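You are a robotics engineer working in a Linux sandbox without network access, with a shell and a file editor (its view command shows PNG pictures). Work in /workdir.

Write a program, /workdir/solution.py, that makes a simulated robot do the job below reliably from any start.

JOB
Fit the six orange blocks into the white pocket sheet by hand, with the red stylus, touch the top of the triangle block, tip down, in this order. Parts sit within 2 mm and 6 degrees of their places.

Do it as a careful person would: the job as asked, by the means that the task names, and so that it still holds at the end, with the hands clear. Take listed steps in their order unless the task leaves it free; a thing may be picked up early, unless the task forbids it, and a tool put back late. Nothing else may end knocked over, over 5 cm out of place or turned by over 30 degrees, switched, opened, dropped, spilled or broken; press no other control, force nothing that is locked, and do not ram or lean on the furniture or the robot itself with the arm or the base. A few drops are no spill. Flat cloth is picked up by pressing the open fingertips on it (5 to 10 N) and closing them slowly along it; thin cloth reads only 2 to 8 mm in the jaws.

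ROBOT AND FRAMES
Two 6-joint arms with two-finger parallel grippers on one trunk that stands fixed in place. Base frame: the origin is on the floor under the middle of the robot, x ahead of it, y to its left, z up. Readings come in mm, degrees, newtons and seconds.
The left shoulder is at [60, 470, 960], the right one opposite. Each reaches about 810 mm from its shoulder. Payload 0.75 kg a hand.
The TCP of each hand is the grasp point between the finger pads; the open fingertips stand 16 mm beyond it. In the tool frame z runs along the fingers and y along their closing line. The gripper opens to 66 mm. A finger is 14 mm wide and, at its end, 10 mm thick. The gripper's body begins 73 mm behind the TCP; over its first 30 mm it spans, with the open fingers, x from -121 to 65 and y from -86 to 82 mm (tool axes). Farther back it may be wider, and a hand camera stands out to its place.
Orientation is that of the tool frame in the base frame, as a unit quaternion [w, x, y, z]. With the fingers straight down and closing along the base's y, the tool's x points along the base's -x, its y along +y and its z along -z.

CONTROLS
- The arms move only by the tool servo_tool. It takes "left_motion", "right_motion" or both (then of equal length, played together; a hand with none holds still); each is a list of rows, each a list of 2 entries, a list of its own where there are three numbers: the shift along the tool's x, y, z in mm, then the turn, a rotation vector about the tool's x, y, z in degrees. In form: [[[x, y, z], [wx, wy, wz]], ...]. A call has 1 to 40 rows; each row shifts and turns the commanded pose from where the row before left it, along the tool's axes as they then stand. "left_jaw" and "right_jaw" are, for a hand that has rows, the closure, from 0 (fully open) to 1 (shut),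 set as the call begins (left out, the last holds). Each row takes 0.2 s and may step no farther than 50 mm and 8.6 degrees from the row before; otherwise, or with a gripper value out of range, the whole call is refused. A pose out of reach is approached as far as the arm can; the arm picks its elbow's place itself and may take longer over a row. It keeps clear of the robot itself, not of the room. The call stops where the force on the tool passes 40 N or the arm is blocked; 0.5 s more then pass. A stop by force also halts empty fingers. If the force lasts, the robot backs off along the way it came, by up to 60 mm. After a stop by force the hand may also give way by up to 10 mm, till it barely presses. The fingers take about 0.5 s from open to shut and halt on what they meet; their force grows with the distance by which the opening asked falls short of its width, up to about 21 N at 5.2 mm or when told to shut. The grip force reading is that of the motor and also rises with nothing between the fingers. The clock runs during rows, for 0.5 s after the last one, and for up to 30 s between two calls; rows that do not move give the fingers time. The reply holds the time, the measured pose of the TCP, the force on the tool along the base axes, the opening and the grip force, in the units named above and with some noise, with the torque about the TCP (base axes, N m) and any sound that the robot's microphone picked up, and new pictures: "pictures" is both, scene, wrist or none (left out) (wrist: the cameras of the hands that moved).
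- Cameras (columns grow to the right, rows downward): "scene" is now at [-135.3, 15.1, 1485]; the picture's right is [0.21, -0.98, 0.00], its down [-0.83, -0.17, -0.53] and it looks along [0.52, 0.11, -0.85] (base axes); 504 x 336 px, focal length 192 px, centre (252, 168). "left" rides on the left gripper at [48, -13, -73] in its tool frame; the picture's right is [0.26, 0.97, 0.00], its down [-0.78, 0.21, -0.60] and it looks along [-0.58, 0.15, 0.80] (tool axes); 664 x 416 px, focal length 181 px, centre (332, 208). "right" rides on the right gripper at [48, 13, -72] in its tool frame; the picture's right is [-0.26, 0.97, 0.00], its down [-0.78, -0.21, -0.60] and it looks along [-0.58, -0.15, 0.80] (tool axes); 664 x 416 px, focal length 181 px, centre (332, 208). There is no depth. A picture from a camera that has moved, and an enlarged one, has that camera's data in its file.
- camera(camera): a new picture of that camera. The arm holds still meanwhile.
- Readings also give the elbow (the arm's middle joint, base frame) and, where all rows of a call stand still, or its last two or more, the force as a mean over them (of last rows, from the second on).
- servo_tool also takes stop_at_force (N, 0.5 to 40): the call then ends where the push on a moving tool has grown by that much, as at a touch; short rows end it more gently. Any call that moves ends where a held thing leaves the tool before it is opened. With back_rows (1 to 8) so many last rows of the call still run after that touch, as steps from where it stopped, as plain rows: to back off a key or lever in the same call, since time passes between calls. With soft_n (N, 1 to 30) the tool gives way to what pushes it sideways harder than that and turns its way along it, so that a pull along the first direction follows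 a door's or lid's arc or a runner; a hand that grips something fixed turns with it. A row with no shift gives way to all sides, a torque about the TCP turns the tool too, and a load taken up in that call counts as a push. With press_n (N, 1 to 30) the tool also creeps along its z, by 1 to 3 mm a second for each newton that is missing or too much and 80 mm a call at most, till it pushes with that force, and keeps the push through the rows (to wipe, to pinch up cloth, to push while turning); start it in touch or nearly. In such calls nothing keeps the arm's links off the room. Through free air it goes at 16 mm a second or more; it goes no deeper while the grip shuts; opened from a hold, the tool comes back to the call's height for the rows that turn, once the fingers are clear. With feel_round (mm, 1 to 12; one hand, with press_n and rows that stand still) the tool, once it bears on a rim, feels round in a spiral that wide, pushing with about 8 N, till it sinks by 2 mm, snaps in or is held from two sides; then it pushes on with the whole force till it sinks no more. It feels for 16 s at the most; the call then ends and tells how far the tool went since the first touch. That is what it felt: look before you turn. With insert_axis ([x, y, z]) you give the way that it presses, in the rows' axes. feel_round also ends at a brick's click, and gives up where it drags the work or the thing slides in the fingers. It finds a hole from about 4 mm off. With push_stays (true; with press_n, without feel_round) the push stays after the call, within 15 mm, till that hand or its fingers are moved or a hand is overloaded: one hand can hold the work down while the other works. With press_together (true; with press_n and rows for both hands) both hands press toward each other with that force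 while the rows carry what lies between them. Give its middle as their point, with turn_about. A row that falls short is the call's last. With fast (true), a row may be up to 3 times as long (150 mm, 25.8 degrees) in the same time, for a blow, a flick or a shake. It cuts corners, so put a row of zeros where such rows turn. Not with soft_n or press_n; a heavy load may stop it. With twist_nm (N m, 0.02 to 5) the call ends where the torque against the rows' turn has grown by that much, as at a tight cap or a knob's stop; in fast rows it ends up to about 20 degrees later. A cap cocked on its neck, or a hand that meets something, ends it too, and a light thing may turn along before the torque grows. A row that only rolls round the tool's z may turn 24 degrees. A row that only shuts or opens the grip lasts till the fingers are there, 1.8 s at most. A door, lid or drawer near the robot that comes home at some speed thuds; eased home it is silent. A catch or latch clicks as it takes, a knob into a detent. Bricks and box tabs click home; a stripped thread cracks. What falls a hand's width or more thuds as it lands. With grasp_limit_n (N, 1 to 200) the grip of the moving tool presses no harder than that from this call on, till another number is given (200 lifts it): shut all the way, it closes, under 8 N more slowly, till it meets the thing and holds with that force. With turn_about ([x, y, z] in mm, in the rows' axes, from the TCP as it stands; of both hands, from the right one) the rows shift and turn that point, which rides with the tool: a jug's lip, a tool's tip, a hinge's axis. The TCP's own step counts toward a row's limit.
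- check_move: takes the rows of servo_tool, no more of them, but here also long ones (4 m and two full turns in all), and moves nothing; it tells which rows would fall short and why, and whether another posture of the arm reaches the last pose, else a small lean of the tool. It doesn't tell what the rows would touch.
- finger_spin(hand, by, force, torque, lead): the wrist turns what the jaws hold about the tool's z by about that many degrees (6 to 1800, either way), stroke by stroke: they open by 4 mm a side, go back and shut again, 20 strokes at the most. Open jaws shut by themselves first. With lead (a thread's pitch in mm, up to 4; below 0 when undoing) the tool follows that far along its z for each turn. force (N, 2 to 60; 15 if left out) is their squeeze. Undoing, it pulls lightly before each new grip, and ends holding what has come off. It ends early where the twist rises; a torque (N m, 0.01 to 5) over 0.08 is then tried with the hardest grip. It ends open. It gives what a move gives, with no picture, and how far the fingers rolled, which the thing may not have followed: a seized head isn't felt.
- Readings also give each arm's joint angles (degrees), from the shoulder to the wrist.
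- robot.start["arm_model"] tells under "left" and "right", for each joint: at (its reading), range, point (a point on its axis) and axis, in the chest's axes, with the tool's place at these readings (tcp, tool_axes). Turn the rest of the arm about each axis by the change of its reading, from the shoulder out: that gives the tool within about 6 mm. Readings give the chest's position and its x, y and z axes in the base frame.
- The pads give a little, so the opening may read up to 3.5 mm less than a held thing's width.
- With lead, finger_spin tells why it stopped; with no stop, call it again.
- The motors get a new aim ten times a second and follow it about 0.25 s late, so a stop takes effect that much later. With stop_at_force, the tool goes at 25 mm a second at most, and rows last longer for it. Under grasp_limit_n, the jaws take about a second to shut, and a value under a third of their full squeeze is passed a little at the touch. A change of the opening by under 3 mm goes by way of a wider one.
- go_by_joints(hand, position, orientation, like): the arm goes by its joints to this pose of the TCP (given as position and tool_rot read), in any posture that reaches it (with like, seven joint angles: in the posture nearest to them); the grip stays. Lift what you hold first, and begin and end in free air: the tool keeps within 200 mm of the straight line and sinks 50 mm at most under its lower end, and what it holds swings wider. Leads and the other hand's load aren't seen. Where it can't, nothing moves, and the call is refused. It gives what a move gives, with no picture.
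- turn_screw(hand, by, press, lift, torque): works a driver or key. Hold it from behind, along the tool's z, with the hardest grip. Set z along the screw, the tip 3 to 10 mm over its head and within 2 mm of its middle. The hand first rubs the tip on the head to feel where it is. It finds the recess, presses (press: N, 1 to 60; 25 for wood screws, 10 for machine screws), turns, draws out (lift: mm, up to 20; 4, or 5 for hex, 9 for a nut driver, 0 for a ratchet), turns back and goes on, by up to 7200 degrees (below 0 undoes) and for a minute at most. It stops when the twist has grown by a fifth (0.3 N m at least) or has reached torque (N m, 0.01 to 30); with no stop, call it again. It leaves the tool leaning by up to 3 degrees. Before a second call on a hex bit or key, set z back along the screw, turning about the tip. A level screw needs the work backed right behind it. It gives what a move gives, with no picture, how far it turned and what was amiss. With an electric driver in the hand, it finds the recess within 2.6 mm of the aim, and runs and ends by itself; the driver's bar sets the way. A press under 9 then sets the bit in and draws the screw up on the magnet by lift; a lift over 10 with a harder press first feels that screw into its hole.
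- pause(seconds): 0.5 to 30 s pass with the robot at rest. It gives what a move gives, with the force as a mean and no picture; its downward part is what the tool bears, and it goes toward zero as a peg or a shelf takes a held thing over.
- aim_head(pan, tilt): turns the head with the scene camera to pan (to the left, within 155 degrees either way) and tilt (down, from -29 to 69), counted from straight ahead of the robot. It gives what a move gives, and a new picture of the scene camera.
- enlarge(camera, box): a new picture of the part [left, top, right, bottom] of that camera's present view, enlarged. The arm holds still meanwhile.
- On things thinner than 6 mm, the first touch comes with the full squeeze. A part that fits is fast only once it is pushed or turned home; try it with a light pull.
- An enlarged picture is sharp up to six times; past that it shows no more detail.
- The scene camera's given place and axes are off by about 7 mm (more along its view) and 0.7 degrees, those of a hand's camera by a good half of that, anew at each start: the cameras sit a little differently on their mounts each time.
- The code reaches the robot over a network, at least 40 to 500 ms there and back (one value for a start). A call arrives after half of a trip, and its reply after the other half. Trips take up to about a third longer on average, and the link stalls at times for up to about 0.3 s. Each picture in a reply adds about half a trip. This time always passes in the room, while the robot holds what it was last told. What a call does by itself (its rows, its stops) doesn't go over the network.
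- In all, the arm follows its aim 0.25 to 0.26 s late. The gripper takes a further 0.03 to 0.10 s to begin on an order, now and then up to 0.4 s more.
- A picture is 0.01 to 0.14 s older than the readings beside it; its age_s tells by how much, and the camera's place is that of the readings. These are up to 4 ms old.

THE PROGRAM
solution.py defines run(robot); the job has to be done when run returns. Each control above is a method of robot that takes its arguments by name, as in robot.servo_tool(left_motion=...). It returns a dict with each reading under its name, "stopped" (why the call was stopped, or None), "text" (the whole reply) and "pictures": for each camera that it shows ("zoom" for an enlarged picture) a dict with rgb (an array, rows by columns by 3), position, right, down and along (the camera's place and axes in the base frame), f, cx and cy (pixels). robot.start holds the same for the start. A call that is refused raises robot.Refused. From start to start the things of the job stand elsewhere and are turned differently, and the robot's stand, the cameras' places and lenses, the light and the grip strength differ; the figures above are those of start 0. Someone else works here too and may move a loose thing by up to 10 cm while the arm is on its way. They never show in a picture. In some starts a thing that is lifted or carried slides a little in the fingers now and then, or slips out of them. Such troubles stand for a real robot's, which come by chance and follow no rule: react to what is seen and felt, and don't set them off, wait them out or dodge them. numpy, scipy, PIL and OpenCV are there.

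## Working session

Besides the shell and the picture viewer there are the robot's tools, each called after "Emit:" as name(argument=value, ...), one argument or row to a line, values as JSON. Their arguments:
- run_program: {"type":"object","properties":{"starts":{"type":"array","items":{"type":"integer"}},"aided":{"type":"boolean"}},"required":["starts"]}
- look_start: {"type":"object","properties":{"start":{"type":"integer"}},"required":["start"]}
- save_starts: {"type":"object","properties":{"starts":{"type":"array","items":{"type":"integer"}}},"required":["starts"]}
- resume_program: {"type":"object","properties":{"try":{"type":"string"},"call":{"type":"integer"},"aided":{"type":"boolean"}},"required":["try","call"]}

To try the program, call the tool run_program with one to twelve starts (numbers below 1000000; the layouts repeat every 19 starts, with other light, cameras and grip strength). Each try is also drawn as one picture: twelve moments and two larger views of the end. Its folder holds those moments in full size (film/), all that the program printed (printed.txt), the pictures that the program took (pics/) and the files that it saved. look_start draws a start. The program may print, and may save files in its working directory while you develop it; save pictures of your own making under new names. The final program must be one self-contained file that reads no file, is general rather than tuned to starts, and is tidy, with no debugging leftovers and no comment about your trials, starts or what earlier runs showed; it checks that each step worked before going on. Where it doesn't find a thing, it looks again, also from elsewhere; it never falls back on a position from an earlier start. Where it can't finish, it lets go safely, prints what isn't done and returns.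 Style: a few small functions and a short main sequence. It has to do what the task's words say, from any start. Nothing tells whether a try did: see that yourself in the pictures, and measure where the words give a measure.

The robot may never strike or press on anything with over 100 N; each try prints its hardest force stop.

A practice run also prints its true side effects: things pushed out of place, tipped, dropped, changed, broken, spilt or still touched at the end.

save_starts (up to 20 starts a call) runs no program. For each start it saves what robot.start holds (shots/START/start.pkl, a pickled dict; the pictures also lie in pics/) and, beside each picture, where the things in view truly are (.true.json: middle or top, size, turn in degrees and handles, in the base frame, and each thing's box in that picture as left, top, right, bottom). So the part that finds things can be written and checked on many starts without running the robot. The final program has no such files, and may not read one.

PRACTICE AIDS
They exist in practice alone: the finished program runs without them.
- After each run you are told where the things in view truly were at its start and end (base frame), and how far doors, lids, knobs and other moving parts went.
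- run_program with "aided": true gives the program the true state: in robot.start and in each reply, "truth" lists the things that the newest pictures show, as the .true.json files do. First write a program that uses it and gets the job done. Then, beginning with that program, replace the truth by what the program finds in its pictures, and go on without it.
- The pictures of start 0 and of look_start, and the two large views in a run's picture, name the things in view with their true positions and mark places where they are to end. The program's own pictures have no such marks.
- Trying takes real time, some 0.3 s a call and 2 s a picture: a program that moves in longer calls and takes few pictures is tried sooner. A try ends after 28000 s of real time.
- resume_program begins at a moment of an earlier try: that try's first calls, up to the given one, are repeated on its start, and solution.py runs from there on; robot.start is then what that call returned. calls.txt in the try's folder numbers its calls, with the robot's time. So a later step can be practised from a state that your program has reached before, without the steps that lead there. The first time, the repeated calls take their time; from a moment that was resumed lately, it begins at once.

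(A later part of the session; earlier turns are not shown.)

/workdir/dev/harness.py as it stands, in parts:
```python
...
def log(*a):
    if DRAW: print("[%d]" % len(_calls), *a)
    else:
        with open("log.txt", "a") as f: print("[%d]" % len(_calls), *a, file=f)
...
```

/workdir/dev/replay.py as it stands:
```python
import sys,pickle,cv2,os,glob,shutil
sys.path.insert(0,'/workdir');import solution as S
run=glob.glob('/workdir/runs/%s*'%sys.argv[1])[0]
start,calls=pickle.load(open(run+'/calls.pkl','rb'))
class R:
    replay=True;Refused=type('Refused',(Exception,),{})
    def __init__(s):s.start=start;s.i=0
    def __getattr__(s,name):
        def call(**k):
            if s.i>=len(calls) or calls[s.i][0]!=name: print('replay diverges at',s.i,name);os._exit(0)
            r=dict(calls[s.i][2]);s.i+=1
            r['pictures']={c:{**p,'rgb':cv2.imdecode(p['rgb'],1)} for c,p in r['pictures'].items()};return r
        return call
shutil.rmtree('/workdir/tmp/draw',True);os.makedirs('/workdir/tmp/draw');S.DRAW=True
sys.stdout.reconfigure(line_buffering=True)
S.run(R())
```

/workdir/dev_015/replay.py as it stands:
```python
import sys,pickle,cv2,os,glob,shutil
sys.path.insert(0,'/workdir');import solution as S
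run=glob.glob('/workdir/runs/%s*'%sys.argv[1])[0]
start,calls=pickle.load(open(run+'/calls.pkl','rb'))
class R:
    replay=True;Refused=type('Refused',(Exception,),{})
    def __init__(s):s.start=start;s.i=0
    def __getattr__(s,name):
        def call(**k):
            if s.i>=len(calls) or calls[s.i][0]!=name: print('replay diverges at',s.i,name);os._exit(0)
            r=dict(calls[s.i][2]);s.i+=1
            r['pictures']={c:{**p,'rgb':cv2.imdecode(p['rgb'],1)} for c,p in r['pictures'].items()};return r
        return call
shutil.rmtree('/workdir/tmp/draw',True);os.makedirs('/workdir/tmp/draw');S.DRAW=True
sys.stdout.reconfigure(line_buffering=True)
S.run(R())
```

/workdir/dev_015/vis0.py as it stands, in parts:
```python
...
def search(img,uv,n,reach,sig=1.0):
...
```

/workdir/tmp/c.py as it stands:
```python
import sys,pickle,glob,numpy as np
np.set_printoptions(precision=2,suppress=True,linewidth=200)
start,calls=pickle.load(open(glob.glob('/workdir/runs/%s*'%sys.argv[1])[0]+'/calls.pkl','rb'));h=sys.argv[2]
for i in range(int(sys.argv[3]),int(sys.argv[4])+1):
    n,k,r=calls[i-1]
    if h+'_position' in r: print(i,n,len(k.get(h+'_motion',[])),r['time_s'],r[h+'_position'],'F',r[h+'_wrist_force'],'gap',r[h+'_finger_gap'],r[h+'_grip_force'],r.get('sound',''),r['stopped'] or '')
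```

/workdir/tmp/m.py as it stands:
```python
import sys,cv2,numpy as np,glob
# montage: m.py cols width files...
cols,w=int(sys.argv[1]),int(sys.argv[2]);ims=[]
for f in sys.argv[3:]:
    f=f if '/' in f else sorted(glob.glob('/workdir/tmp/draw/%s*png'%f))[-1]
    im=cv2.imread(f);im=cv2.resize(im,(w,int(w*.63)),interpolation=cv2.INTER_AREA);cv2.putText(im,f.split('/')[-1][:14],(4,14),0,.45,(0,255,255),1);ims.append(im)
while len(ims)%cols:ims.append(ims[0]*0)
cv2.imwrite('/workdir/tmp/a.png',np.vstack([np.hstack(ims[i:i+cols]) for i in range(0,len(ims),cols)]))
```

Emit:
run_program(
  starts=[9,17,13,5],
)

```text
start 9: the program ran to its end; ended at 742 s after 360 calls; force stops 0; side effects: none; picture: runs/016_start9/film.png
truly, at the start (base frame, mm): square block middle [465.0, -95.0, 763.0], turned -84.0 degrees; triangle block middle [359.0, -254.0, 759.0], turned 97.0 degrees; semicircle block middle [398.0, -45.0, 763.0], turned 95.0 degrees; pentagon block middle [467.0, -31.0, 763.0], turned -95.0 degrees; diamond block middle [340.0, -113.0, 759.0], turned -124.0 degrees; trapezoid block middle [584.0, -141.0, 759.0], turned 119.0 degrees; red stylus middle [558.0, -52.0, 808.0], turned -89.0 degrees; block tray middle [430.0, -95.0, 754.0], turned -90.0 degrees; pocket sheet middle [455.0, 145.0, 756.0], turned -90.0 degrees; stylus stand middle [558.0, -52.0, 772.0], turned -89.0 degrees; right latch lever middle [621.0, -45.0, 822.0], turned to -0.0 degrees (shut 0.0, open 110.0); power switch middle [623.0, -123.0, 805.0], turned to 12.0 degrees (shut -12.0, open 12.0); right latch loop middle [621.0, -45.0, 809.0], turned to 0.0 degrees (shut 0.0, open 170.0); stop button rim middle [689.0, -146.0, 854.0], turned to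 -0.0 degrees (shut 0.0, open 50.0); emergency stop button middle [689.0, -146.0, 854.0], slid to -0.0 (shut 0.0, open 4.0); carrying handle middle [619.0, 115.0, 789.0], turned to -0.0 degrees (shut 0.0, open 90.0)
truly, at the end (base frame, mm): square block middle [423.0, 213.0, 765.0], turned 147.0 degrees; triangle block middle [495.0, 137.0, 765.0], turned 174.0 degrees; semicircle block middle [496.0, 72.0, 765.0], turned -128.0 degrees; pentagon block middle [425.0, 73.0, 765.0], turned -70.0 degrees; diamond block middle [495.0, 213.0, 765.0], turned -37.0 degrees; trapezoid block middle [423.0, 143.0, 765.0], turned -62.0 degrees; red stylus middle [562.0, -52.0, 808.0], turned -86.0 degrees; left latch lever middle [621.0, 275.0, 822.0], turned to -0.0 degrees (shut 0.0, open 110.0); left latch loop middle [621.0, 275.0, 809.0], turned to 0.0 degrees (shut 0.0, open 170.0); touch pointer middle [635.0, -575.0, 755.0], turned -90.0 degrees
truly, parts that move: right latch lever turns from 0 (shut) to 110 (open) degrees: -0 at the start, -0 to -0 on the way, -0 at the end; power switch turns from -12 (shut) to 12 (open) degrees: 12 at the start, 12 to 12 on the way, 12 at the end; right latch loop turns from 0 (shut) to 170 (open) degrees: 0 at the start, 0 to 0 on the way, 0 at the end; stop button rim turns from 0 (shut) to 50 (open) degrees: -0 at the start, -0 to -0 on the way, -0 at the end; emergency stop button slides from 0 (shut) to 4 (open) mm: -0 at the start, -0 to -0 on the way, -0 at the end; carrying handle turns from 0 (shut) to 90 (open) degrees: -0 at the start, -0 to -0 on the way, -0 at the end; left latch lever turns from 0 (shut) to 110 (open) degrees: -0 at the start, -0 to -0 on the way, -0 at the end; left latch loop turns from 0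 (shut) to 170 (open) degrees: 0 at the start, 0 to 0 on the way, 0 at the end
Done.
real time 1005 s, calls 360, pictures 140

start 17: the program did not end by itself; ended at 567 s after 328 calls; force stops 0; side effects: none; picture: runs/016_start17/film.png
truly, at the start (base frame, mm): square block middle [515.0, -95.0, 763.0], turned -84.0 degrees; triangle block middle [496.0, -256.0, 759.0], turned -47.0 degrees; semicircle block middle [380.0, -83.0, 759.0], turned -88.0 degrees; pentagon block middle [517.0, -31.0, 763.0], turned -95.0 degrees; diamond block middle [466.0, -99.0, 763.0], turned -96.0 degrees; trapezoid block middle [624.0, -142.0, 759.0], turned -146.0 degrees; red stylus middle [598.0, -77.0, 808.0], turned -94.0 degrees; block tray middle [480.0, -95.0, 754.0], turned -90.0 degrees; pocket sheet middle [505.0, 145.0, 756.0], turned -90.0 degrees; stylus stand middle [599.0, -77.0, 772.0], turned -94.0 degrees; power switch middle [673.0, -123.0, 805.0], turned to 12.0 degrees (shut -12.0, open 12.0); right latch lever middle [671.0, -45.0, 822.0], turned to -0.0 degrees (shut 0.0, open 110.0)
truly, at the end (base frame, mm): square block middle [470.0, 215.0, 765.0], turned -33.0 degrees; triangle block middle [546.0, 148.0, 765.0], turned -66.0 degrees; semicircle block middle [542.0, 74.0, 765.0], turned -128.0 degrees; pentagon block middle [467.0, 75.0, 765.0], turned 74.0 degrees; diamond block middle [542.0, 215.0, 765.0], turned -38.0 degrees; trapezoid block middle [470.0, 145.0, 765.0], turned -62.0 degrees; red stylus middle [598.0, -77.0, 808.0], turned -94.0 degrees; right latch lever middle [671.0, -45.0, 822.0], turned to -0.0 degrees (shut 0.0, open 110.0); right latch loop middle [671.0, -45.0, 809.0],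 turned to 0.0 degrees (shut 0.0, open 170.0); stylus stand middle [599.0, -77.0, 772.0], turned -94.0 degrees; power switch middle [673.0, -123.0, 805.0], turned to 12.0 degrees (shut -12.0, open 12.0); block tray middle [480.0, -95.0, 754.0], turned -90.0 degrees; stop button rim middle [739.0, -146.0, 854.0], turned to -0.0 degrees (shut 0.0, open 50.0); carrying handle middle [669.0, 115.0, 789.0], turned to -0.0 degrees (shut 0.0, open 90.0); keypad cord middle [732.0, -250.0, 760.0]; pocket sheet middle [505.0, 145.0, 756.0], turned -90.0 degrees
truly, parts that move: power switch turns from -12 (shut) to 12 (open) degrees: 12 at the start, 12 to 12 on the way, 12 at the end; right latch lever turns from 0 (shut) to 110 (open) degrees: -0 at the start, -0 to -0 on the way, -0 at the end; right latch loop turns from 0 (shut) to 170 (open) degrees: 0 at the start, 0 to 0 on the way, 0 at the end; left latch lever turns from 0 (shut) to 110 (open) degrees: -0 at the start, -0 to -0 on the way, -0 at the end; carrying handle turns from 0 (shut) to 90 (open) degrees: -0 at the start, -0 to -0 on the way, -0 at the end; stop button rim turns from 0 (shut) to 50 (open) degrees: -0 at the start, -0 to -0 on the way, -0 at the end; left latch loop turns from 0 (shut) to 170 (open) degrees: 0 at the start, 0 to 0 on the way, 0 at the end; emergency stop button slides from 0 (shut) to 4 (open) mm: -0 at the start, -0 to -0 on the way, -0 at the end
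Trouble: the right arm fell short: stopped in row 5 (right hand): the held thing left the tool; the commanded pose is now the measured one

start 13: the program ran to its end; ended at 476 s after 283 calls; force stops 0; side effects: none; picture: runs/016_start13/film.png
truly, at the start (base frame, mm): square block middle [365.0, -95.0, 763.0], turned -84.0 degrees; triangle block middle [247.0, -206.0, 759.0], turned -23.0 degrees; semicircle block middle [240.0, -15.0, 759.0], turned -102.0 degrees; pentagon block middle [355.0, -38.0, 763.0], turned -164.0 degrees; diamond block middle [295.0, -95.0, 763.0], turned -6.0 degrees; trapezoid block middle [444.0, -219.0, 759.0], turned -149.0 degrees; red stylus middle [484.0, -68.0, 808.0], turned -119.0 degrees; power switch middle [523.0, -123.0, 805.0], turned to 12.0 degrees (shut -12.0, open 12.0); block tray middle [330.0, -95.0, 754.0], turned -90.0 degrees; right latch lever middle [521.0, -45.0, 822.0], turned to -0.0 degrees (shut 0.0, open 110.0); stop button rim middle [589.0, -146.0, 854.0], turned to -0.0 degrees (shut 0.0, open 50.0); emergency stop button middle [589.0, -146.0, 854.0], slid to -0.0 (shut 0.0, open 4.0); stylus stand middle [484.0, -68.0, 772.0], turned -119.0 degrees; pocket sheet middle [355.0, 145.0, 756.0], turned -90.0 degrees; carrying handle middle [519.0, 115.0, 789.0], turned to -0.0 degrees (shut 0.0, open 90.0); keypad cord middle [582.0, -250.0, 760.0]
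truly, at the end (base frame, mm): square block middle [319.0, 210.0, 765.0], turned -123.0 degrees; triangle block middle [386.0, 143.0, 765.0], turned 54.0 degrees; semicircle block middle [391.0, 70.0, 765.0], turned -128.0 degrees; pentagon block middle [319.0, 68.0, 765.0], turned -144.0 degrees; diamond block middle [390.0, 210.0, 765.0], turned 142.0 degrees; trapezoid block middle [318.0, 141.0, 765.0], turned -62.0 degrees; red stylus middle [481.0, -68.0, 808.0], turned -119.0 degrees; left latch lever middle [521.0, 275.0, 822.0], turned to -0.0 degrees (shut 0.0, open 110.0); touch pointer middle [535.0, -575.0, 755.0], turned -90.0 degrees; memory stick middle [594.0, -473.0, 754.0], turned -82.0 degrees; vision keypad middle [600.0, -370.0, 762.0], turned -90.0 degrees; pocket sheet middle [354.0, 140.0, 756.0], turned -90.0 degrees
truly, parts that move: power switch turns from -12 (shut) to 12 (open) degrees: 12 at the start, 12 to 12 on the way, 12 at the end; right latch lever turns from 0 (shut) to 110 (open) degrees: -0 at the start, -0 to -0 on the way, -0 at the end; stop button rim turns from 0 (shut) to 50 (open) degrees: -0 at the start, -0 to -0 on the way, -0 at the end; emergency stop button slides from 0 (shut) to 4 (open) mm: -0 at the start, -0 to -0 on the way, -0 at the end; carrying handle turns from 0 (shut) to 90 (open) degrees: -0 at the start, -0 to -0 on the way, -0 at the end; capture key slides from 0 (shut) to 3 (open) mm: -0 at the start, -0 to -0 on the way, -0 at the end; left latch lever turns from 0 (shut) to 110 (open) degrees: -0 at the start, -0 to -0 on the way, -0 at the end; left latch loop turns from 0 (shut) to 170 (open) degrees: 0 at the start, 0 to 0 on the way, 0 at the end
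Trouble: the fingers landed on something
Trouble: the stand is not where it was seen
Done.
real time 707 s, calls 283, pictures 117

start 5: the program ran to its end; ended at 550 s after 334 calls; force stops 0; side effects: none; picture: runs/016_start5/film.png
truly, at the start (base frame, mm): square block middle [446.0, -95.0, 763.0], turned -88.0 degrees; triangle block middle [515.0, -235.0, 759.0], turned 89.0 degrees; semicircle block middle [364.0, -11.0, 763.0], turned -73.0 degrees; pentagon block middle [452.0, -32.0, 763.0], turned -99.0 degrees; diamond block middle [376.0, -91.0, 763.0], turned -10.0 degrees; trapezoid block middle [562.0, -142.0, 759.0], turned 172.0 degrees; red stylus middle [575.0, -42.0, 808.0], turned -89.0 degrees; block tray middle [411.0, -93.0, 754.0], turned -94.0 degrees; pocket sheet middle [455.0, 145.0, 756.0], turned -90.0 degrees; power switch middle [623.0, -123.0, 805.0], turned to 12.0 degrees (shut -12.0, open 12.0); right latch lever middle [621.0, -45.0, 822.0], turned to -0.0 degrees (shut 0.0, open 110.0); stylus stand middle [575.0, -42.0, 772.0], turned -89.0 degrees; carrying handle middle [619.0, 115.0, 789.0], turned to -0.0 degrees (shut 0.0, open 90.0); stop button rim middle [689.0, -146.0, 854.0], turned to -0.0 degrees (shut 0.0, open 50.0); emergency stop button middle [689.0, -146.0, 854.0], slid to -0.0 (shut 0.0, open 4.0)
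truly, at the end (base frame, mm): square block middle [421.0, 214.0, 765.0], turned -123.0 degrees; triangle block middle [499.0, 146.0, 765.0], turned -66.0 degrees; semicircle block middle [494.0, 73.0, 765.0], turned -129.0 degrees; pentagon block middle [423.0, 74.0, 765.0], turned -70.0 degrees; diamond block middle [493.0, 214.0, 765.0], turned -38.0 degrees; trapezoid block middle [421.0, 144.0, 765.0], turned -62.0 degrees; red stylus middle [575.0, -41.0, 808.0], turned -86.0 degrees; left latch lever middle [621.0, 275.0, 822.0], turned to -0.0 degrees (shut 0.0, open 110.0); touch pointer middle [635.0, -575.0, 755.0], turned -90.0 degrees; pocket sheet middle [457.0, 143.0, 756.0], turned -90.0 degrees
truly, parts that move: power switch turns from -12 (shut) to 12 (open) degrees: 12 at the start, 12 to 12 on the way, 12 at the end; right latch lever turns from 0 (shut) to 110 (open) degrees: -0 at the start, -0 to -0 on the way, -0 at the end; carrying handle turns from 0 (shut) to 90 (open) degrees: -0 at the start, -0 to -0 on the way, -0 at the end; stop button rim turns from 0 (shut) to 50 (open) degrees: -0 at the start, -0 to -0 on the way, -0 at the end; emergency stop button slides from 0 (shut) to 4 (open) mm: -0 at the start, -0 to -0 on the way, -0 at the end; left latch lever turns from 0 (shut) to 110 (open) degrees: -0 at the start, -0 to -0 on the way, -0 at the end; right latch loop turns from 0 (shut) to 170 (open) degrees: 0 at the start, 0 to 0 on the way, 0 at the end; left latch loop turns from 0 (shut) to 170 (open) degrees: 0 at the start, 0 to 0 on the way, 0 at the end
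Trouble: the stand is not where it was seen
Done.
real time 822 s, calls 334, pictures 131
```

```bash
cd /workdir && tail -15 runs/016_start17/printed.txt; for s in 9 17 13 5; do echo == $s; grep -E "PLAN|TROUBLE|LAG|LOOKOUT|stand|pressed [5-9]|pressed 1" runs/016_start$s/log.txt | cut -c1-130; done
```

```text
Trouble: the right arm fell short: stopped in row 5 (right hand): the held thing left the tool; the commanded pose is now the measured one
== 9
[32] PLAN pentagon left cost 4.2 tilt 16 [422.33  72.02 760.39]
[63] PLAN semicircle left cost 5.3 tilt 8 [494.34  71.57 760.39]
[95] PLAN triangle right cost 5.2 tilt 0 [395.61 -32.62 758.39]
[120] PLAN triangle left cost 0.8 tilt 8 [497.55 139.13 760.39]
[151] PLAN square right cost 5.8 tilt 0 [395.63 -32.63 758.39]
[177] PLAN square left cost 0.7 tilt 8 [425.4  209.02 760.39]
[206] PLAN diamond right cost 7.5 tilt 16 [395.59 -32.63 758.39]
[230] PLAN diamond left cost 2.2 tilt 16 [498.79 208.74 760.39]
[262] PLAN trapezoid right cost 21.5 tilt 27 [384.6  103.95 766.39]
[288] PLAN trapezoid left cost 0.7 tilt 0 [426.33 139.5  760.39]
[318] PLAN stylus left cost 2.6 tilt 44 [498.31 139.21 778.39]
[338]   pressed 5 [ 1.79 -0.16 -0.38 -0.21 -0.28  0.15]
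[339]   pressed 8 [ 2.59 -1.09 -0.56 -0.55 -0.4   0.31]
[343]   see stand 0.59 [ 0.77 -0.23 -2.86]
[349]   see stand 0.55 [-0.16  0.11  0.24]
[352]   pressed 1 [ 3.46  0.72  2.05  0.04 -0.2   0.26]
== 17
[34] PLAN triangle right cost 7.1 tilt 0 [442.62 -34.43 759.33]
[59] PLAN triangle left cost 2.4 tilt 16 [540.68 140.07 761.33]
[93] PLAN diamond right cost 7.7 tilt 8 [442.61 -34.54 759.33]
[117] PLAN diamond left cost 5.9 tilt 16 [540.93 210.14 761.33]
[146] PLAN square right cost 8.3 tilt 0 [442.82 -34.6  759.33]
[172] PLAN square right cost 7.6 tilt 8 [443.34 -34.94 759.33]
[197] PLAN square left cost 5.1 tilt 24 [469.08 210.51 761.33]
[224] PLAN pentagon right cost 8.4 tilt 32 [468.88  70.51 761.33]
[235] LAG [ 0.02  0.47 -1.39  0.15  0.63 -0.5 ] [ 49.52  69.13  38.27  18.12  43.84 -33.37]
[236] TROUBLE the right arm fell short: stopped in row 5 (right hand): the held thing left the tool; the commanded pose is now the
[245] PLAN trapezoid right cost 12.5 tilt 32 [426.92 105.58 767.33]
[270] PLAN trapezoid left cost 0.2 tilt 0 [468.97 140.53 761.33]
[297] PLAN semicircle right cost 16.2 tilt 40 [541.01  70.14 761.33]
[323] PLAN stylus right cost 13.8 tilt 64 [541.07 140.14 779.33]
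== 13
[32] PLAN pentagon right cost 0.6 tilt 8 [319.75  76.2  751.44]
[59] PLAN diamond left cost 2.0 tilt 8 [390.61 216.47 751.44]
[90] PLAN square left cost 4.5 tilt 16 [318.44 216.08 751.44]
[126] PLAN trapezoid right cost 5.5 tilt 24 [320.3  145.04 751.44]
[156] PLAN triangle right cost 4.7 tilt 0 [332.96 -29.13 749.44]
[179] PLAN triangle left cost 0.1 tilt 0 [392.26 145.47 751.44]
[187] TROUBLE the fingers landed on something
[195] PLAN triangle left cost 0.5 tilt 0 [392.26 145.47 751.44]
[222] PLAN semicircle left cost 12.3 tilt 0 [392.64  75.26 751.44]
[248] PLAN stylus right cost 1.7 tilt 36 [390.33 141.57 769.44]
[267]   pressed 5 [ 0.73  1.75 -1.07  0.06 -0.41  0.24]
[268]   pressed 8 [ 1.62  1.95 -1.13  0.17 -0.65  0.14]
[272]   see stand 0.44 [-2.01 -0.73 -1.12]
[272] TROUBLE the stand is not where it was seen
[275]   pressed 1 [-1.83  1.   -0.26  0.08  0.12  0.19]
== 5
[32] PLAN semicircle left cost 1.3 tilt 0 [484.25  77.32 765.37]
[78] PLAN pentagon left cost 2.3 tilt 16 [414.26  75.01 765.37]
[109] PLAN diamond left cost 4.1 tilt 16 [484.4  215.95 765.37]
[137] PLAN square right cost 5.3 tilt 0 [372.89 -24.47 763.38]
[161] PLAN square left cost 0.5 tilt 8 [412.4  215.07 765.38]
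[189] PLAN triangle right cost 5.4 tilt 0 [373.02 -24.45 763.38]
[213] PLAN triangle left cost 1.0 tilt 8 [485.35 146.07 765.38]
[243] PLAN trapezoid right cost 13.0 tilt 32 [371.81 109.58 771.38]
[267] PLAN trapezoid left cost 0.5 tilt 0 [413.36 145.13 765.38]
[293] PLAN stylus left cost 2.8 tilt 44 [485.34 146.07 783.38]
[317]   pressed 5 [ 0.9  -1.12 -0.47 -0.29 -0.1  -0.08]
[318]   pressed 8 [ 1.86 -2.35 -0.48 -0.52 -0.35 -0.34]
[322]   see stand 0.20 [ 4.06 -0.02  0.23]
[322] TROUBLE the stand is not where it was seen
[326]   pressed 1 [ 0.57 -0.02 -0.02 -0.05  0.02 -0.1 ]
```

```bash
cd /workdir && ls runs/016_start17; tail -12 runs/016_start17/log.txt | cut -c1-160; tail -5 runs/016_start17/calls.txt; sed -n '/^\[224\] PLAN/,/^\[245\] PLAN/p' runs/016_start17/log.txt | cut -c1-150;  sed -n '/^\[146\] PLAN/,/^\[172\] PLAN/p' runs/016_start17/log.txt | cut -c1-150; dmesg 2>/dev/null | tail -3
```

```text
calls.txt
film
film.png
log.txt
pics
printed.txt
solution.py
[322]   sits? square share 0.93 xy 1.0 z 0.7
[322]   sits? diamond share 1.00 xy 1.0 z 0.1
[322]   sits? trapezoid share 0.99 xy 1.3 z 1.1
[322]   sits? semicircle share 0.97 xy 0.6 z -0.6
[322]   sits? pentagon share 0.97 xy 0.5 z -0.5
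[322]   sits? triangle share 0.99 xy 0.3 z -1.1
[322]   tray 1.36 [481.54 -99.67 755.33]
[323]   stylus 0.99 [597.03 -80.96 763.38]
[323] survey: sheet [505.07 140.17 767.33] -90.05 seated ['diamond', 'pentagon', 'semicircle', 'square', 'trapezoid', 'triangle'] loose []
[323] PLAN stylus right cost 13.8 tilt 64 [541.07 140.14 779.33]
[326]   see stylus 0.83 [ 0.69  0.71 -1.08] [ 0.37 -0.76  0.  ]
[327]    settle 0.99 2.40 [ 0.05  0.2  -0.52 -0.39  0.53 -0.1 ]
324 557.9 s servo_tool
325 563.8 s servo_tool
326 564.0 s enlarge
327 566.6 s servo_tool
328 566.8 s enlarge
[224] PLAN pentagon right cost 8.4 tilt 32 [468.88  70.51 761.33]
[227]   see pentagon 1.00 [-0.24  1.19 -1.29] [-0.24 -0.15 -0.09]
[228]    settle 1.64 1.93 [-0.03  0.01 -0.36  0.06  0.16 -0.04]
[229]   see pentagon 0.96 [-0.1   0.07 -0.21] [0.31 0.07 0.09]
[230]    settle 1.30 1.34 [-0.03 -0.08  0.04  0.22 -0.36  0.02]
[231]   sunk [-0.75  0.29 -0.31]
[232]   gripped gap 36.6 of 38.0 [ 0.18 -0.04 -0.13]
[233]   held pentagon 0.96 gap 36.6 [ 0.67 -0.28  0.57 -0.28 -0.07  0.47]
[235] STOPPED stopped in row 5 (right hand): the held thing left the tool; the commanded pose is now the measured one
[235] LAG [ 0.02  0.47 -1.39  0.15  0.63 -0.5 ] [ 49.52  69.13  38.27  18.12  43.84 -33.37]
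[236] TROUBLE the right arm fell short: stopped in row 5 (right hand): the held thing left the tool; the commanded pose is now the measured one
[242] sheet share 1.00
[242]   sits? square share 0.96 xy 1.1 z 0.7
[242]   sits? diamond share 1.00 xy 1.0 z 0.0
[242]   sits? pentagon share 0.95 xy 0.5 z -0.4
[242]   sits? triangle share 0.99 xy 0.4 z -1.0
[242]   tray 1.34 [481.5  -99.56 755.33]
[244]   semicircle 1.00 [379.3  -87.51 754.71] yaw -87.8 lean 4.6 next 0.68
[244]   trapezoid 0.82 [ 622.82 -146.48  754.78] yaw -146.3 lean 3.0 next 0.52
[245]   stylus 0.95 [597.62 -81.11 763.37]
[245] survey: sheet [504.97 140.46 767.33] -90.09 seated ['diamond', 'pentagon', 'square', 'triangle'] loose ['semicircle', 'trapezoid']
[245] PLAN trapezoid right cost 12.5 tilt 32 [426.92 105.58 767.33]
[146] PLAN square right cost 8.3 tilt 0 [442.82 -34.6  759.33]
[149]   see square 0.85 [ 1.48  1.4  -0.7 ] [ 0.33 -0.19  0.14]
[150]    settle 0.94 0.50 [ 0.1   0.08 -0.24 -0.23  0.    0.16]
[151]   see square 0.87 [ 0.   -0.03  0.11] [-0.16 -0.84 -0.01]
[152]    settle 0.76 0.43 [-0.08  0.04 -0.    0.21  0.15 -0.34]
[153]   sunk [-1.13  0.8  -2.37]
[154]   gripped gap 33.0 of 34.0 [-1.32  0.81 -3.89]
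[155]   held square 0.91 gap 33.0 [-0.94  1.04  0.04  0.61  0.64 -0.37]
[159]   calib right share 0.81 [0.81 0.81 0.81] [-1.34 -0.16  0.43] [-0.17  0.24 -0.01]
[160]   held square 0.93 gap 33.0 [ 0.04 -0.09 -0.36 -0.06 -1.36  0.15]
[161]    settle 4.30 3.86 [-0.1  -0.04 -0.69 -0.14 -0.11  0.02]
[162]    settle 1.87 1.44 [ 0.08  0.18 -0.07 -0.03  0.39  0.02]
[163]   pressed 3 [-0.39  0.53 -0.55  0.23  0.12  0.08]
[169] sheet share 1.00
[169]   sits? diamond share 1.00 xy 1.0 z 0.1
[169]   sits? triangle share 1.00 xy 0.4 z -0.9
[169]   tray 1.36 [481.37 -99.52 755.33]
[171]   semicircle 1.00 [379.22 -87.46 754.71] yaw -87.7 lean 4.4 next 0.64
[171]   square 0.99 [445.16 -35.49 758.93] yaw 39.1 lean 0.0 next 0.56
[171]   trapezoid 0.91 [ 622.85 -146.65  754.75] yaw -147.1 lean 3.2 next 0.61
[171]   pentagon 0.86 [514.7  -35.59 759.08] yaw 49.3 lean 0.8 next 0.6
[172]   stylus 0.94 [597.56 -81.07 763.29]
[172] survey: sheet [504.98 140.46 767.33] -90.08 seated ['diamond', 'triangle'] loose ['pentagon', 'semicircle', 'square', 'trapezoid']
[172] PLAN square right cost 7.6 tilt 8 [443.34 -34.94 759.33]
```

```bash
cd /workdir && (python3 dev/replay.py 016_start5 > tmp/r.txt; rm -rf tmp/draw5; cp -r tmp/draw tmp/draw5; python3 dev/replay.py 016_start13 > tmp/r.txt; rm -rf tmp/draw13; cp -r tmp/draw tmp/draw13;  python3 dev/replay.py 016_start9 > tmp/r.txt; rm -rf tmp/draw9; cp -r tmp/draw tmp/draw9); python3 tmp/m.py 2 900 tmp/draw5/322_stand.png tmp/draw13/272_stand.png tmp/draw9/343_stand.png tmp/draw9/349_stand.png
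```

```text
(no output)
```

View /workdir/tmp/a.png

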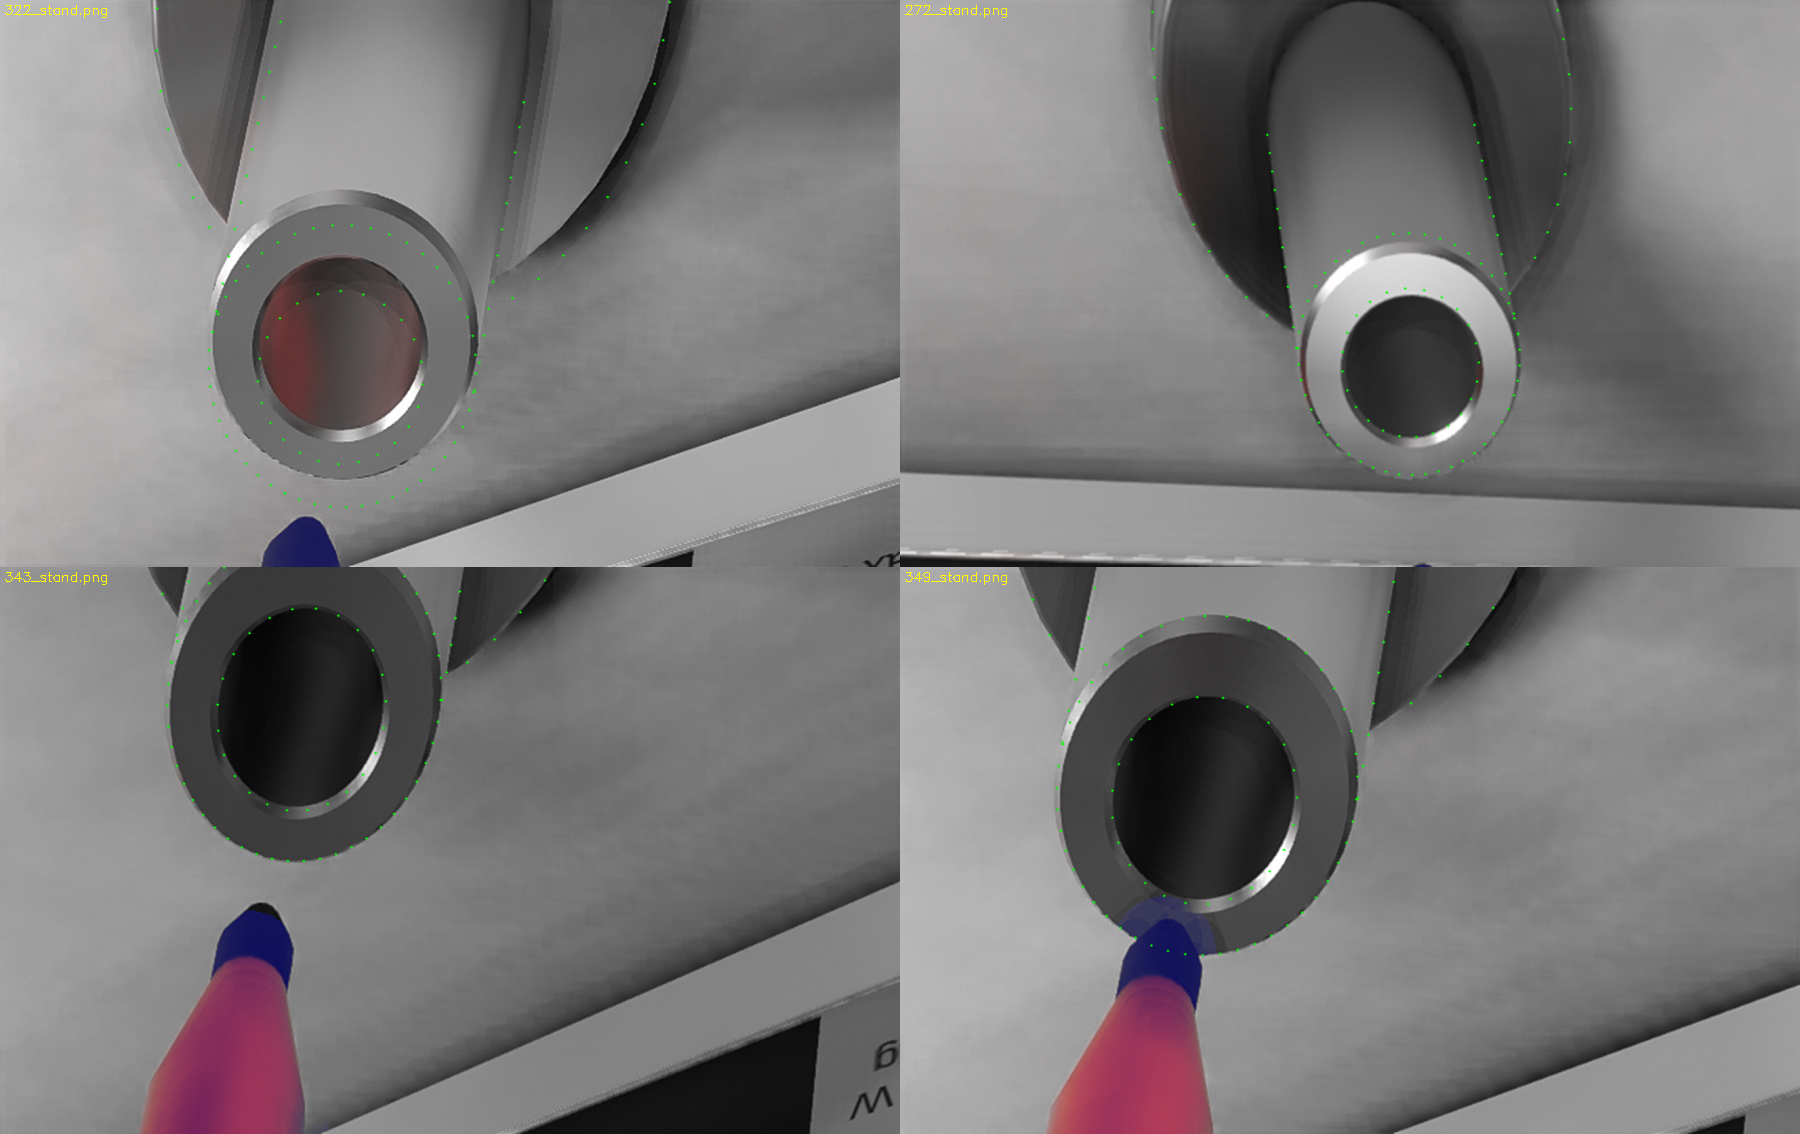

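```bash
cd /workdir && sed -n '/^\[156\] PLAN/,/^\[205\]/p' runs/016_start13/log.txt | grep -v sits | cut -c1-140; echo; sed -n '/^\[32\] PLAN/,/^\[78\] PLAN/p' runs/016_start5/log.txt | cut -c1-130 | head -44; python3 tmp/c.py 016_start13 left 183 188
```

```text
[156] PLAN triangle right cost 4.7 tilt 0 [332.96 -29.13 749.44]
[159]   see triangle 1.00 [ 0.37  1.51 -1.71] [-0.37 -1.03  0.49]
[160]    settle 0.38 0.20 [-0.1  -0.05  0.03  0.11  0.03 -0.24]
[161]   see triangle 1.00 [0.33 0.03 0.19] [-0.16 -0.02  0.02]
[162]    settle 0.60 0.37 [ 0.1  -0.02 -0.09 -0.05  0.1   0.16]
[163]   sunk [ 0.07 -0.27 -0.13]
[164]   gripped gap 34.1 of 35.3 [-0.37  0.46 -0.61]
[165]   held triangle 1.00 gap 34.1 [ 0.71  0.09 -0.13 -0.15  0.24  1.92]
[168]   calib right share 0.84 [0.84 0.84 0.84] [-0.33  1.15 -0.18] [-0.25 -0.02 -0.06]
[169]   held triangle 1.00 gap 34.1 [-0.35  0.12  0.41  0.07  0.03  0.17]
[170]    settle 0.78 0.90 [ 0.11  0.2  -0.59 -0.24  0.61  0.08]
[171]   pressed 3 [-2.93 -0.32 -1.47 -0.2   0.42 -0.13]
[177] sheet share 1.00
[177]   tray 1.53 [333.88 -93.07 745.44]
[178]   triangle 1.00 [332.43 -31.7  749.08] yaw 51.3 lean 1.6 next 0.49
[178]   semicircle 1.00 [241.39 -14.63 744.99] yaw -102.2 lean 3.6 next 0.4
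[179]   stylus 1.00 [485.13 -65.49 753.43]
[179] survey: sheet [356.26 145.27 757.44] -89.68 seated ['diamond', 'pentagon', 'square', 'trapezoid'] loose ['semicircle', 'triangle']
[179] PLAN triangle left cost 0.1 tilt 0 [392.26 145.47 751.44]
[182]   see triangle 0.78 [  0.02  -7.66 -11.96] [-1.23  0.21 -0.66]
[183]    settle 2.44 1.74 [ 0.06  0.36 -1.06 -0.25  0.47  0.18]
[184]   see triangle 0.79 [ 1.03 -1.59  1.68] [ 1.28  0.02 -0.03]
[185]    settle 0.88 0.70 [-0.06  0.08 -0.02 -0.02  0.11 -0.04]
[186]   sunk [0.76 1.13 3.9 ]
[187]   sunk [1.18 0.34 3.7 ]
[187] TROUBLE the fingers landed on something
[193] sheet share 1.00
[193]   tray 1.47 [334.1  -97.7  745.44]
[194]   triangle 1.00 [333.22 -35.98 749.14] yaw 51.1 lean 1.2 next 0.48
[194]   semicircle 0.99 [241.43 -14.46 744.98] yaw -101.9 lean 3.6 next 0.4
[195]   stylus 1.00 [484.94 -65.4  753.43]
[195] survey: sheet [356.26 145.27 757.44] -89.68 seated ['diamond', 'pentagon', 'square', 'trapezoid'] loose ['semicircle', 'triangle']
[195] PLAN triangle left cost 0.5 tilt 0 [392.26 145.47 751.44]
[198]   see triangle 0.67 [-1.31  0.51  1.37] [ 0.16  0.17 -0.6 ]
[199]    settle 0.44 0.16 [ 0.12  0.34 -0.64 -0.31  0.49  0.36]
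[200]   see triangle 0.76 [-0.05 -0.13  0.04] [ 0.09  0.13 -0.05]
[201]    settle 0.67 0.05 [-0.01 -0.09  0.19  0.   -0.33 -0.34]
[202]   sunk [ 0.11  0.32 -0.86]
[203]   gripped gap 34.2 of 35.3 [ 0.84 -0.17 -1.36]
[204]   held triangle 0.63 gap 34.2 [-0.39 -0.82  0.11 -0.5   0.3  -0.02]
[208]   calib left share 0.98 [0.98 0.98 0.98] [ 2.01 -0.9  -0.87] [-0.14 -0.22  0.07]
[209]   held triangle 1.00 gap 34.2 [-0.19 -0.18 -0.34 -0.3  -0.12  0.09]
[210]    settle 0.36 0.76 [ 0.   -0.04 -0.1  -0.03  0.13 -0.08]
[211]   calib left share 0.98 [0.98 0.98 0.98] [-0.01  0.21  0.13] [-0.01  0.   -0.02]
[212]   held triangle 1.00 gap 34.2 [ 0.    0.03 -0.03  0.19 -0.04 -0.06]
[213]    settle 0.50 0.14 [-0.    0.04 -0.04 -0.11  0.   -0.23]
[214]   pressed 2.5 [-0.08 -0.37 -0.59  0.01  0.2  -0.02]
[220] sheet share 1.00
[220]   tray 1.49 [334.06 -97.62 745.44]
[221]   semicircle 1.00 [241.39 -14.47 745.  ] yaw -102.0 lean 3.4 next 0
[222]   stylus 1.00 [485.   -65.43 753.43]
[222] survey: sheet [356.31 145.09 757.44] -89.73 seated ['diamond', 'pentagon', 'square', 'trapezoid', 'triangle'] loose ['semicircle']
[222] PLAN semicircle left cost 12.3 tilt 0 [392.64  75.26 751.44]
[225]   see semicircle 1.00 [-1.05  0.21  0.23] [ 1.01 -0.43 -0.04]
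[226]    settle 2.56 0.53 [-0.09  0.23 -0.57 -0.2   0.23 -0.38]
[227]   see semicircle 0.94 [ 0.43 -0.19  0.13] [ 0.68 -0.21 -0.02]
[228]    settle 1.25 0.50 [ 0.05  0.27 -0.42  0.2   0.46  0.3 ]
[229]   sunk [-0.73  2.81 -3.08]
[230]   gripped gap 42.1 of 43.6 [-0.49  2.01 -2.97]
[231]   held semicircle 0.93 gap 42.1 [-1.48  1.55 -0.07 -1.66  0.09 -0.68]
[235]   calib left share 0.97 [0.97 0.97 0.97] [-0.46 -0.78 -0.25] [ 0.18 -0.11 -0.  ]
[236]   held semicircle 0.96 gap 42.1 [-0.   -0.15  0.19  0.68  0.16  0.19]
[237]    settle 1.53 1.09 [ 0.1   0.19 -0.62 -0.17  0.49 -0.04]
[238]   calib left share 0.97 [0.97 0.97 0.97] [ 0.01 -0.12  0.2 ] [-0.    0.03 -0.01]
[239]   held semicircle 1.00 gap 42.1 [-0.06  0.07 -0.21 -0.48  0.22  0.23]
[240]    settle 0.31 0.19 [-0.02  0.01  0.02  0.01  0.02  0.09]
[241]   pressed 2.5 [-0.03  0.28  1.1   0.08 -0.12  0.14]
[247] sheet share 1.00
[247]   tray 1.53 [334.11 -97.65 745.44]
[248]   stylus 1.00 [485.3  -65.45 753.43]
[248] survey: sheet [354.33 141.41 757.44] -89.74 seated ['diamond', 'pentagon', 'semicircle', 'square', 'trapezoid', 'triangle'] loose []
[248] PLAN stylus right cost 1.7 tilt 36 [390.33 141.57 769.44]
[252]   see stylus 0.89 [ 2.01  2.02 -0.54] [ 0.52 -0.65  0.  ]
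[253]    settle 1.79 1.37 [-0.05  0.11 -0.45  0.16  0.18 -0.15]
[254]   see stylus 0.86 [0.1  0.02 0.5 ] [ 0.17 -0.63  0.  ]
[255]    settle 1.00 0.93 [-0.03 -0.02 -0.14  0.38 -0.09 -0.36]
[256]   sunk [-0.14 -0.25  0.51]
[257]   gripped gap 10.8 of 12.5 [-0.23 -0.15  0.41]
[259]   held stylus 0.93 gap 10.8 [-0.82 -1.52 -1.12 -1.47  2.21  0.15]
[261]   calib right share 0.92 [0.92 0.92 0.92] [ 0.77 -1.08  0.11] [ 0.06 -0.1   0.  ]
[262]   held stylus 0.95 gap 10.8 [-0.16  0.    0.28  0.02  0.03  0.71]
[263]    settle 1.42 1.97 [ 0.02  0.02 -0.27 -0.02 -0.09  0.04]
[264]   calib right share 0.92 [0.92 0.92 0.92] [-0.13  0.2   0.03] [0.04 0.04 0.03]
[265]   held stylus 0.95 gap 10.8 [-0.22 -0.06 -0.03 -0.03  0.28  0.76]
[266]    settle 1.07 0.10 [-0.16  0.05 -0.06  0.39  0.02 -0.26]
[267]   pressed 5 [ 0.73  1.75 -1.07  0.06 -0.41  0.24]
[268]   pressed 8 [ 1.62  1.95 -1.13  0.17 -0.65  0.14]
[272]   see stand 0.44 [-2.01 -0.73 -1.12]
[272] TROUBLE the stand is not where it was seen
[274]    settle 1.88 1.73 [-0.15 -0.09  0.03 -0.23 -0.54  0.01]
[275]   pressed 1 [-1.83  1.   -0.26  0.08  0.12  0.19]
[282] sheet share 1.00
[282]   tray 1.53 [334.11 -97.64 745.44]
[283]   stylus 1.00 [483.86 -64.71 753.27]
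[283] survey: sheet [354.44 141.66 757.44] -89.72 seated ['diamond', 'pentagon', 'semicircle', 'square', 'trapezoid', 'triangle'] loose []

[32] PLAN semicircle left cost 1.3 tilt 0 [484.25  77.32 765.37]
[35]   see semicircle 0.94 [-1.19 -0.91  1.21] [ 0.68 -0.09 -0.01]
[36]    settle 1.66 0.80 [ 0.07 -0.03 -0.1  -0.19 -0.26 -0.11]
[37]   see semicircle 0.81 [0.06 0.05 0.32] [ 0.12 -0.77  0.19]
[38]    settle 1.35 0.90 [ 0.1   0.33 -0.84 -0.    0.65  0.22]
[39]   sunk [-0.93  1.57 -2.1 ]
[40]   gripped gap 20.8 of 22.0 [-0.33  1.28 -0.7 ]
[41]   held semicircle 0.98 gap 20.8 [ 0.38  0.44  0.69  0.64 -3.49  1.01]
[44]   calib left share 0.96 [0.96 0.96 0.96] [-0.15  2.12 -1.31] [0.14 0.34 0.02]
[45]   held semicircle 1.00 gap 20.8 [ 0.04 -0.02 -0.19 -0.75  1.41  0.07]
[46]    settle 3.21 4.22 [ 0.08 -0.34 -0.16 -0.2  -0.36 -0.01]
[47]    settle 2.32 2.57 [-0.04  0.09  0.31 -0.    0.14 -0.02]
[48]   calib left share 0.96 [0.96 0.96 0.96] [-0.   -0.15  0.1 ] [-0.02  0.   -0.03]
[49]   held semicircle 1.00 gap 20.8 [-0.11 -0.03  0.16  0.21  0.61 -0.14]
[50]    settle 1.17 1.68 [-0.06  0.18 -0.68  0.17  0.39 -0.12]
[51]    settle 0.81 0.52 [ 0.11 -0.2   0.29 -0.15 -0.07  0.21]
[52]   pressed 2.5 [0.08 0.99 4.48 0.3  0.13 0.05]
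[54]   calib left share 0.95 [0.95 0.95 0.95] [ 0.03  0.28 -0.13] [ 0.01 -0.01  0.  ]
[55]   held semicircle 1.00 gap 20.8 [ 0.01 -0.04  0.02 -0.11 -0.04  0.01]
[56]    settle 0.92 1.07 [-0.04  0.27 -0.34 -0.09  0.34 -0.05]
[57]   pressed 2.5 [-0.96  0.59  3.66  0.28  0.06 -0.05]
[59]   calib left share 0.95 [0.95 0.95 0.95] [-0.46  0.14  0.01] [ 0.03  0.   -0.06]
[60]   held semicircle 1.00 gap 20.8 [ 0.01 -0.   -0.04 -0.12 -0.12  0.02]
[61]    settle 1.43 2.19 [-0.02  0.01 -0.44  0.11  0.18 -0.11]
[62]    settle 1.52 0.44 [-0.08 -0.03 -0.03 -0.17  0.04 -0.02]
[63]    settle 0.38 0.81 [-0.15 -0.53  0.91  0.32 -0.72 -0.18]
[64]   pressed 2.5 [-2.39  1.64  4.36  0.26  0.16  0.43]
[66]   calib left share 0.95 [0.95 0.95 0.95] [-0.21 -0.14  0.07] [-0.02 -0.02 -0.03]
[67]   held semicircle 1.00 gap 20.8 [ 0.02  0.03  0.07  0.39 -0.11  0.02]
[68]    settle 0.52 0.62 [-0.05  0.57 -1.25  0.01  1.04 -0.19]
[69]   pressed 2.5 [-0.28 -0.47  2.28  0.1  -0.04 -0.08]
[75] sheet share 0.99
[75]   sits? semicircle share 0.94 xy 1.2 z 0.2
[75]   tray 1.52 [408.79 -90.22 759.37]
[77]   trapezoid 0.98 [ 557.03 -137.65  758.83] yaw 172.3 lean 2.7 next 0.61
[77]   diamond 0.98 [371.58 -89.21 763.06] yaw 170.9 lean 0.3 next 0.48
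[77]   triangle 0.85 [ 516.71 -232.18  758.93] yaw 92.6 lean 3.0 next 0.5
[77]   pentagon 0.83 [444.86 -29.25 763.02] yaw 45.9 lean 0.9 next 0.53
[77]   square 0.78 [441.15 -93.14 763.21] yaw 2.8 lean 0.4 next 0.37
[78]   stylus 1.00 [567.37 -38.78 767.31]
[78] survey: sheet [449.33 145.48 771.37] -89.24 seated ['semicircle'] loose ['diamond', 'pentagon', 'square', 'trapezoid', 'trian
[78] PLAN pentagon left cost 2.3 tilt 16 [414.26  75.01 765.37]
183 servo_tool 8 310.1 [338.9, -40.9, 777.1] F [-1.5, 2.5, 2.1] gap 48.9 0.0  
185 servo_tool 7 312.8 [342.2, -45.1, 781.0] F [0.1, -0.8, 1.1] gap 48.9 0.1  
186 servo_tool 6 314.7 [342.1, -43.8, 770.2] F [-4.7, 7.2, 7.9] gap 49.1 0.2  
187 servo_tool 3 316.1 [342.5, -44.6, 770.0] F [-3.4, 5.3, 8.9] gap 49.1 0.0  
188 servo_tool 4 317.6 [343.8, -46.9, 770.2] F [-1.4, 2.0, 5.2] gap 52.9 0.0  
```

```bash
cd /workdir && cat > tmp/st.py <<'E'
import sys,glob,re
for d in sorted(glob.glob('/workdir/runs/%s*'%sys.argv[1])):
    print(d.split('/')[-1],end=': ');out=''
    for l in open(d+'/log.txt'):
        if 'PLAN' in l:w=l.split();out+=' |%s %s%s'%(w[2][:4],w[3][0],w[7])
        m=re.search(r'pressed (\S+) \[ *(\S+) +(\S+) +(\S+)',l)
        if m and m[1]!='3':out+=' (%.1f %.1f %.1f)'%tuple(map(float,m.groups()[1:]))
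        if 'TROUBLE' in l:out+=' !'+l.split()[0]+' '.join(l.split()[2:9])
        if 'LOOKOUT' in l:out+=' LOOK'
    print(out)
E
python3 tmp/st.py 016; python3 tmp/m.py 3 620 tmp/draw13/182_blk.png tmp/draw13/184_blk.png tmp/draw13/204_held.png tmp/draw5/041_held.png tmp/draw5/049_held.png tmp/draw5/048_cal.png
```

```text
016_start13:  |pent r8 (0.3 0.6 -1.1) |diam l8 (-1.0 -0.3 -0.3) |squa l16 (1.5 -0.1 4.5) (0.3 0.3 0.2) |trap r24 (-0.6 0.6 -0.9) |tria r0 |tria l0 ![187]the fingers landed on something |tria l0 (-0.1 -0.4 -0.6) |semi l0 (-0.0 0.3 1.1) |styl r36 (0.7 1.8 -1.1) (1.6 1.9 -1.1) ![272]the stand is not where it was (-1.8 1.0 -0.3)
016_start17:  |tria r0 |tria l16 (0.5 -0.6 4.4) (-0.6 1.2 0.1) |diam r8 |diam l16 (-1.1 -0.1 0.8) |squa r0 |squa r8 |squa l24 (-0.5 -1.4 0.5) |pent r32 ![236]the right arm fell short: stopped in |trap r32 |trap l0 (0.1 0.7 -0.5) |semi r40 (-1.4 -0.5 0.2) |styl r64
016_start5:  |semi l0 (0.1 1.0 4.5) (-1.0 0.6 3.7) (-2.4 1.6 4.4) (-0.3 -0.5 2.3) |pent l16 (-0.0 0.0 -0.7) |diam l16 (0.4 0.3 -0.6) |squa r0 |squa l8 (0.3 -0.6 -0.8) |tria r0 |tria l8 (0.0 -0.5 -1.0) |trap r32 |trap l0 (0.2 0.6 -0.7) |styl l44 (0.9 -1.1 -0.5) (1.9 -2.4 -0.5) ![322]the stand is not where it was (0.6 -0.0 -0.0)
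016_start9:  |pent l16 (-0.0 -0.8 -0.2) |semi l8 (0.2 -0.6 0.1) |tria r0 |tria l8 (-0.9 -0.8 -0.6) |squa r0 |squa l8 (0.7 -1.2 -0.5) |diam r16 |diam l16 (-0.6 -0.7 -0.2) |trap r27 |trap l0 (0.1 1.0 -0.6) |styl l44 (1.8 -0.2 -0.4) (2.6 -1.1 -0.6) (3.5 0.7 2.0)
```

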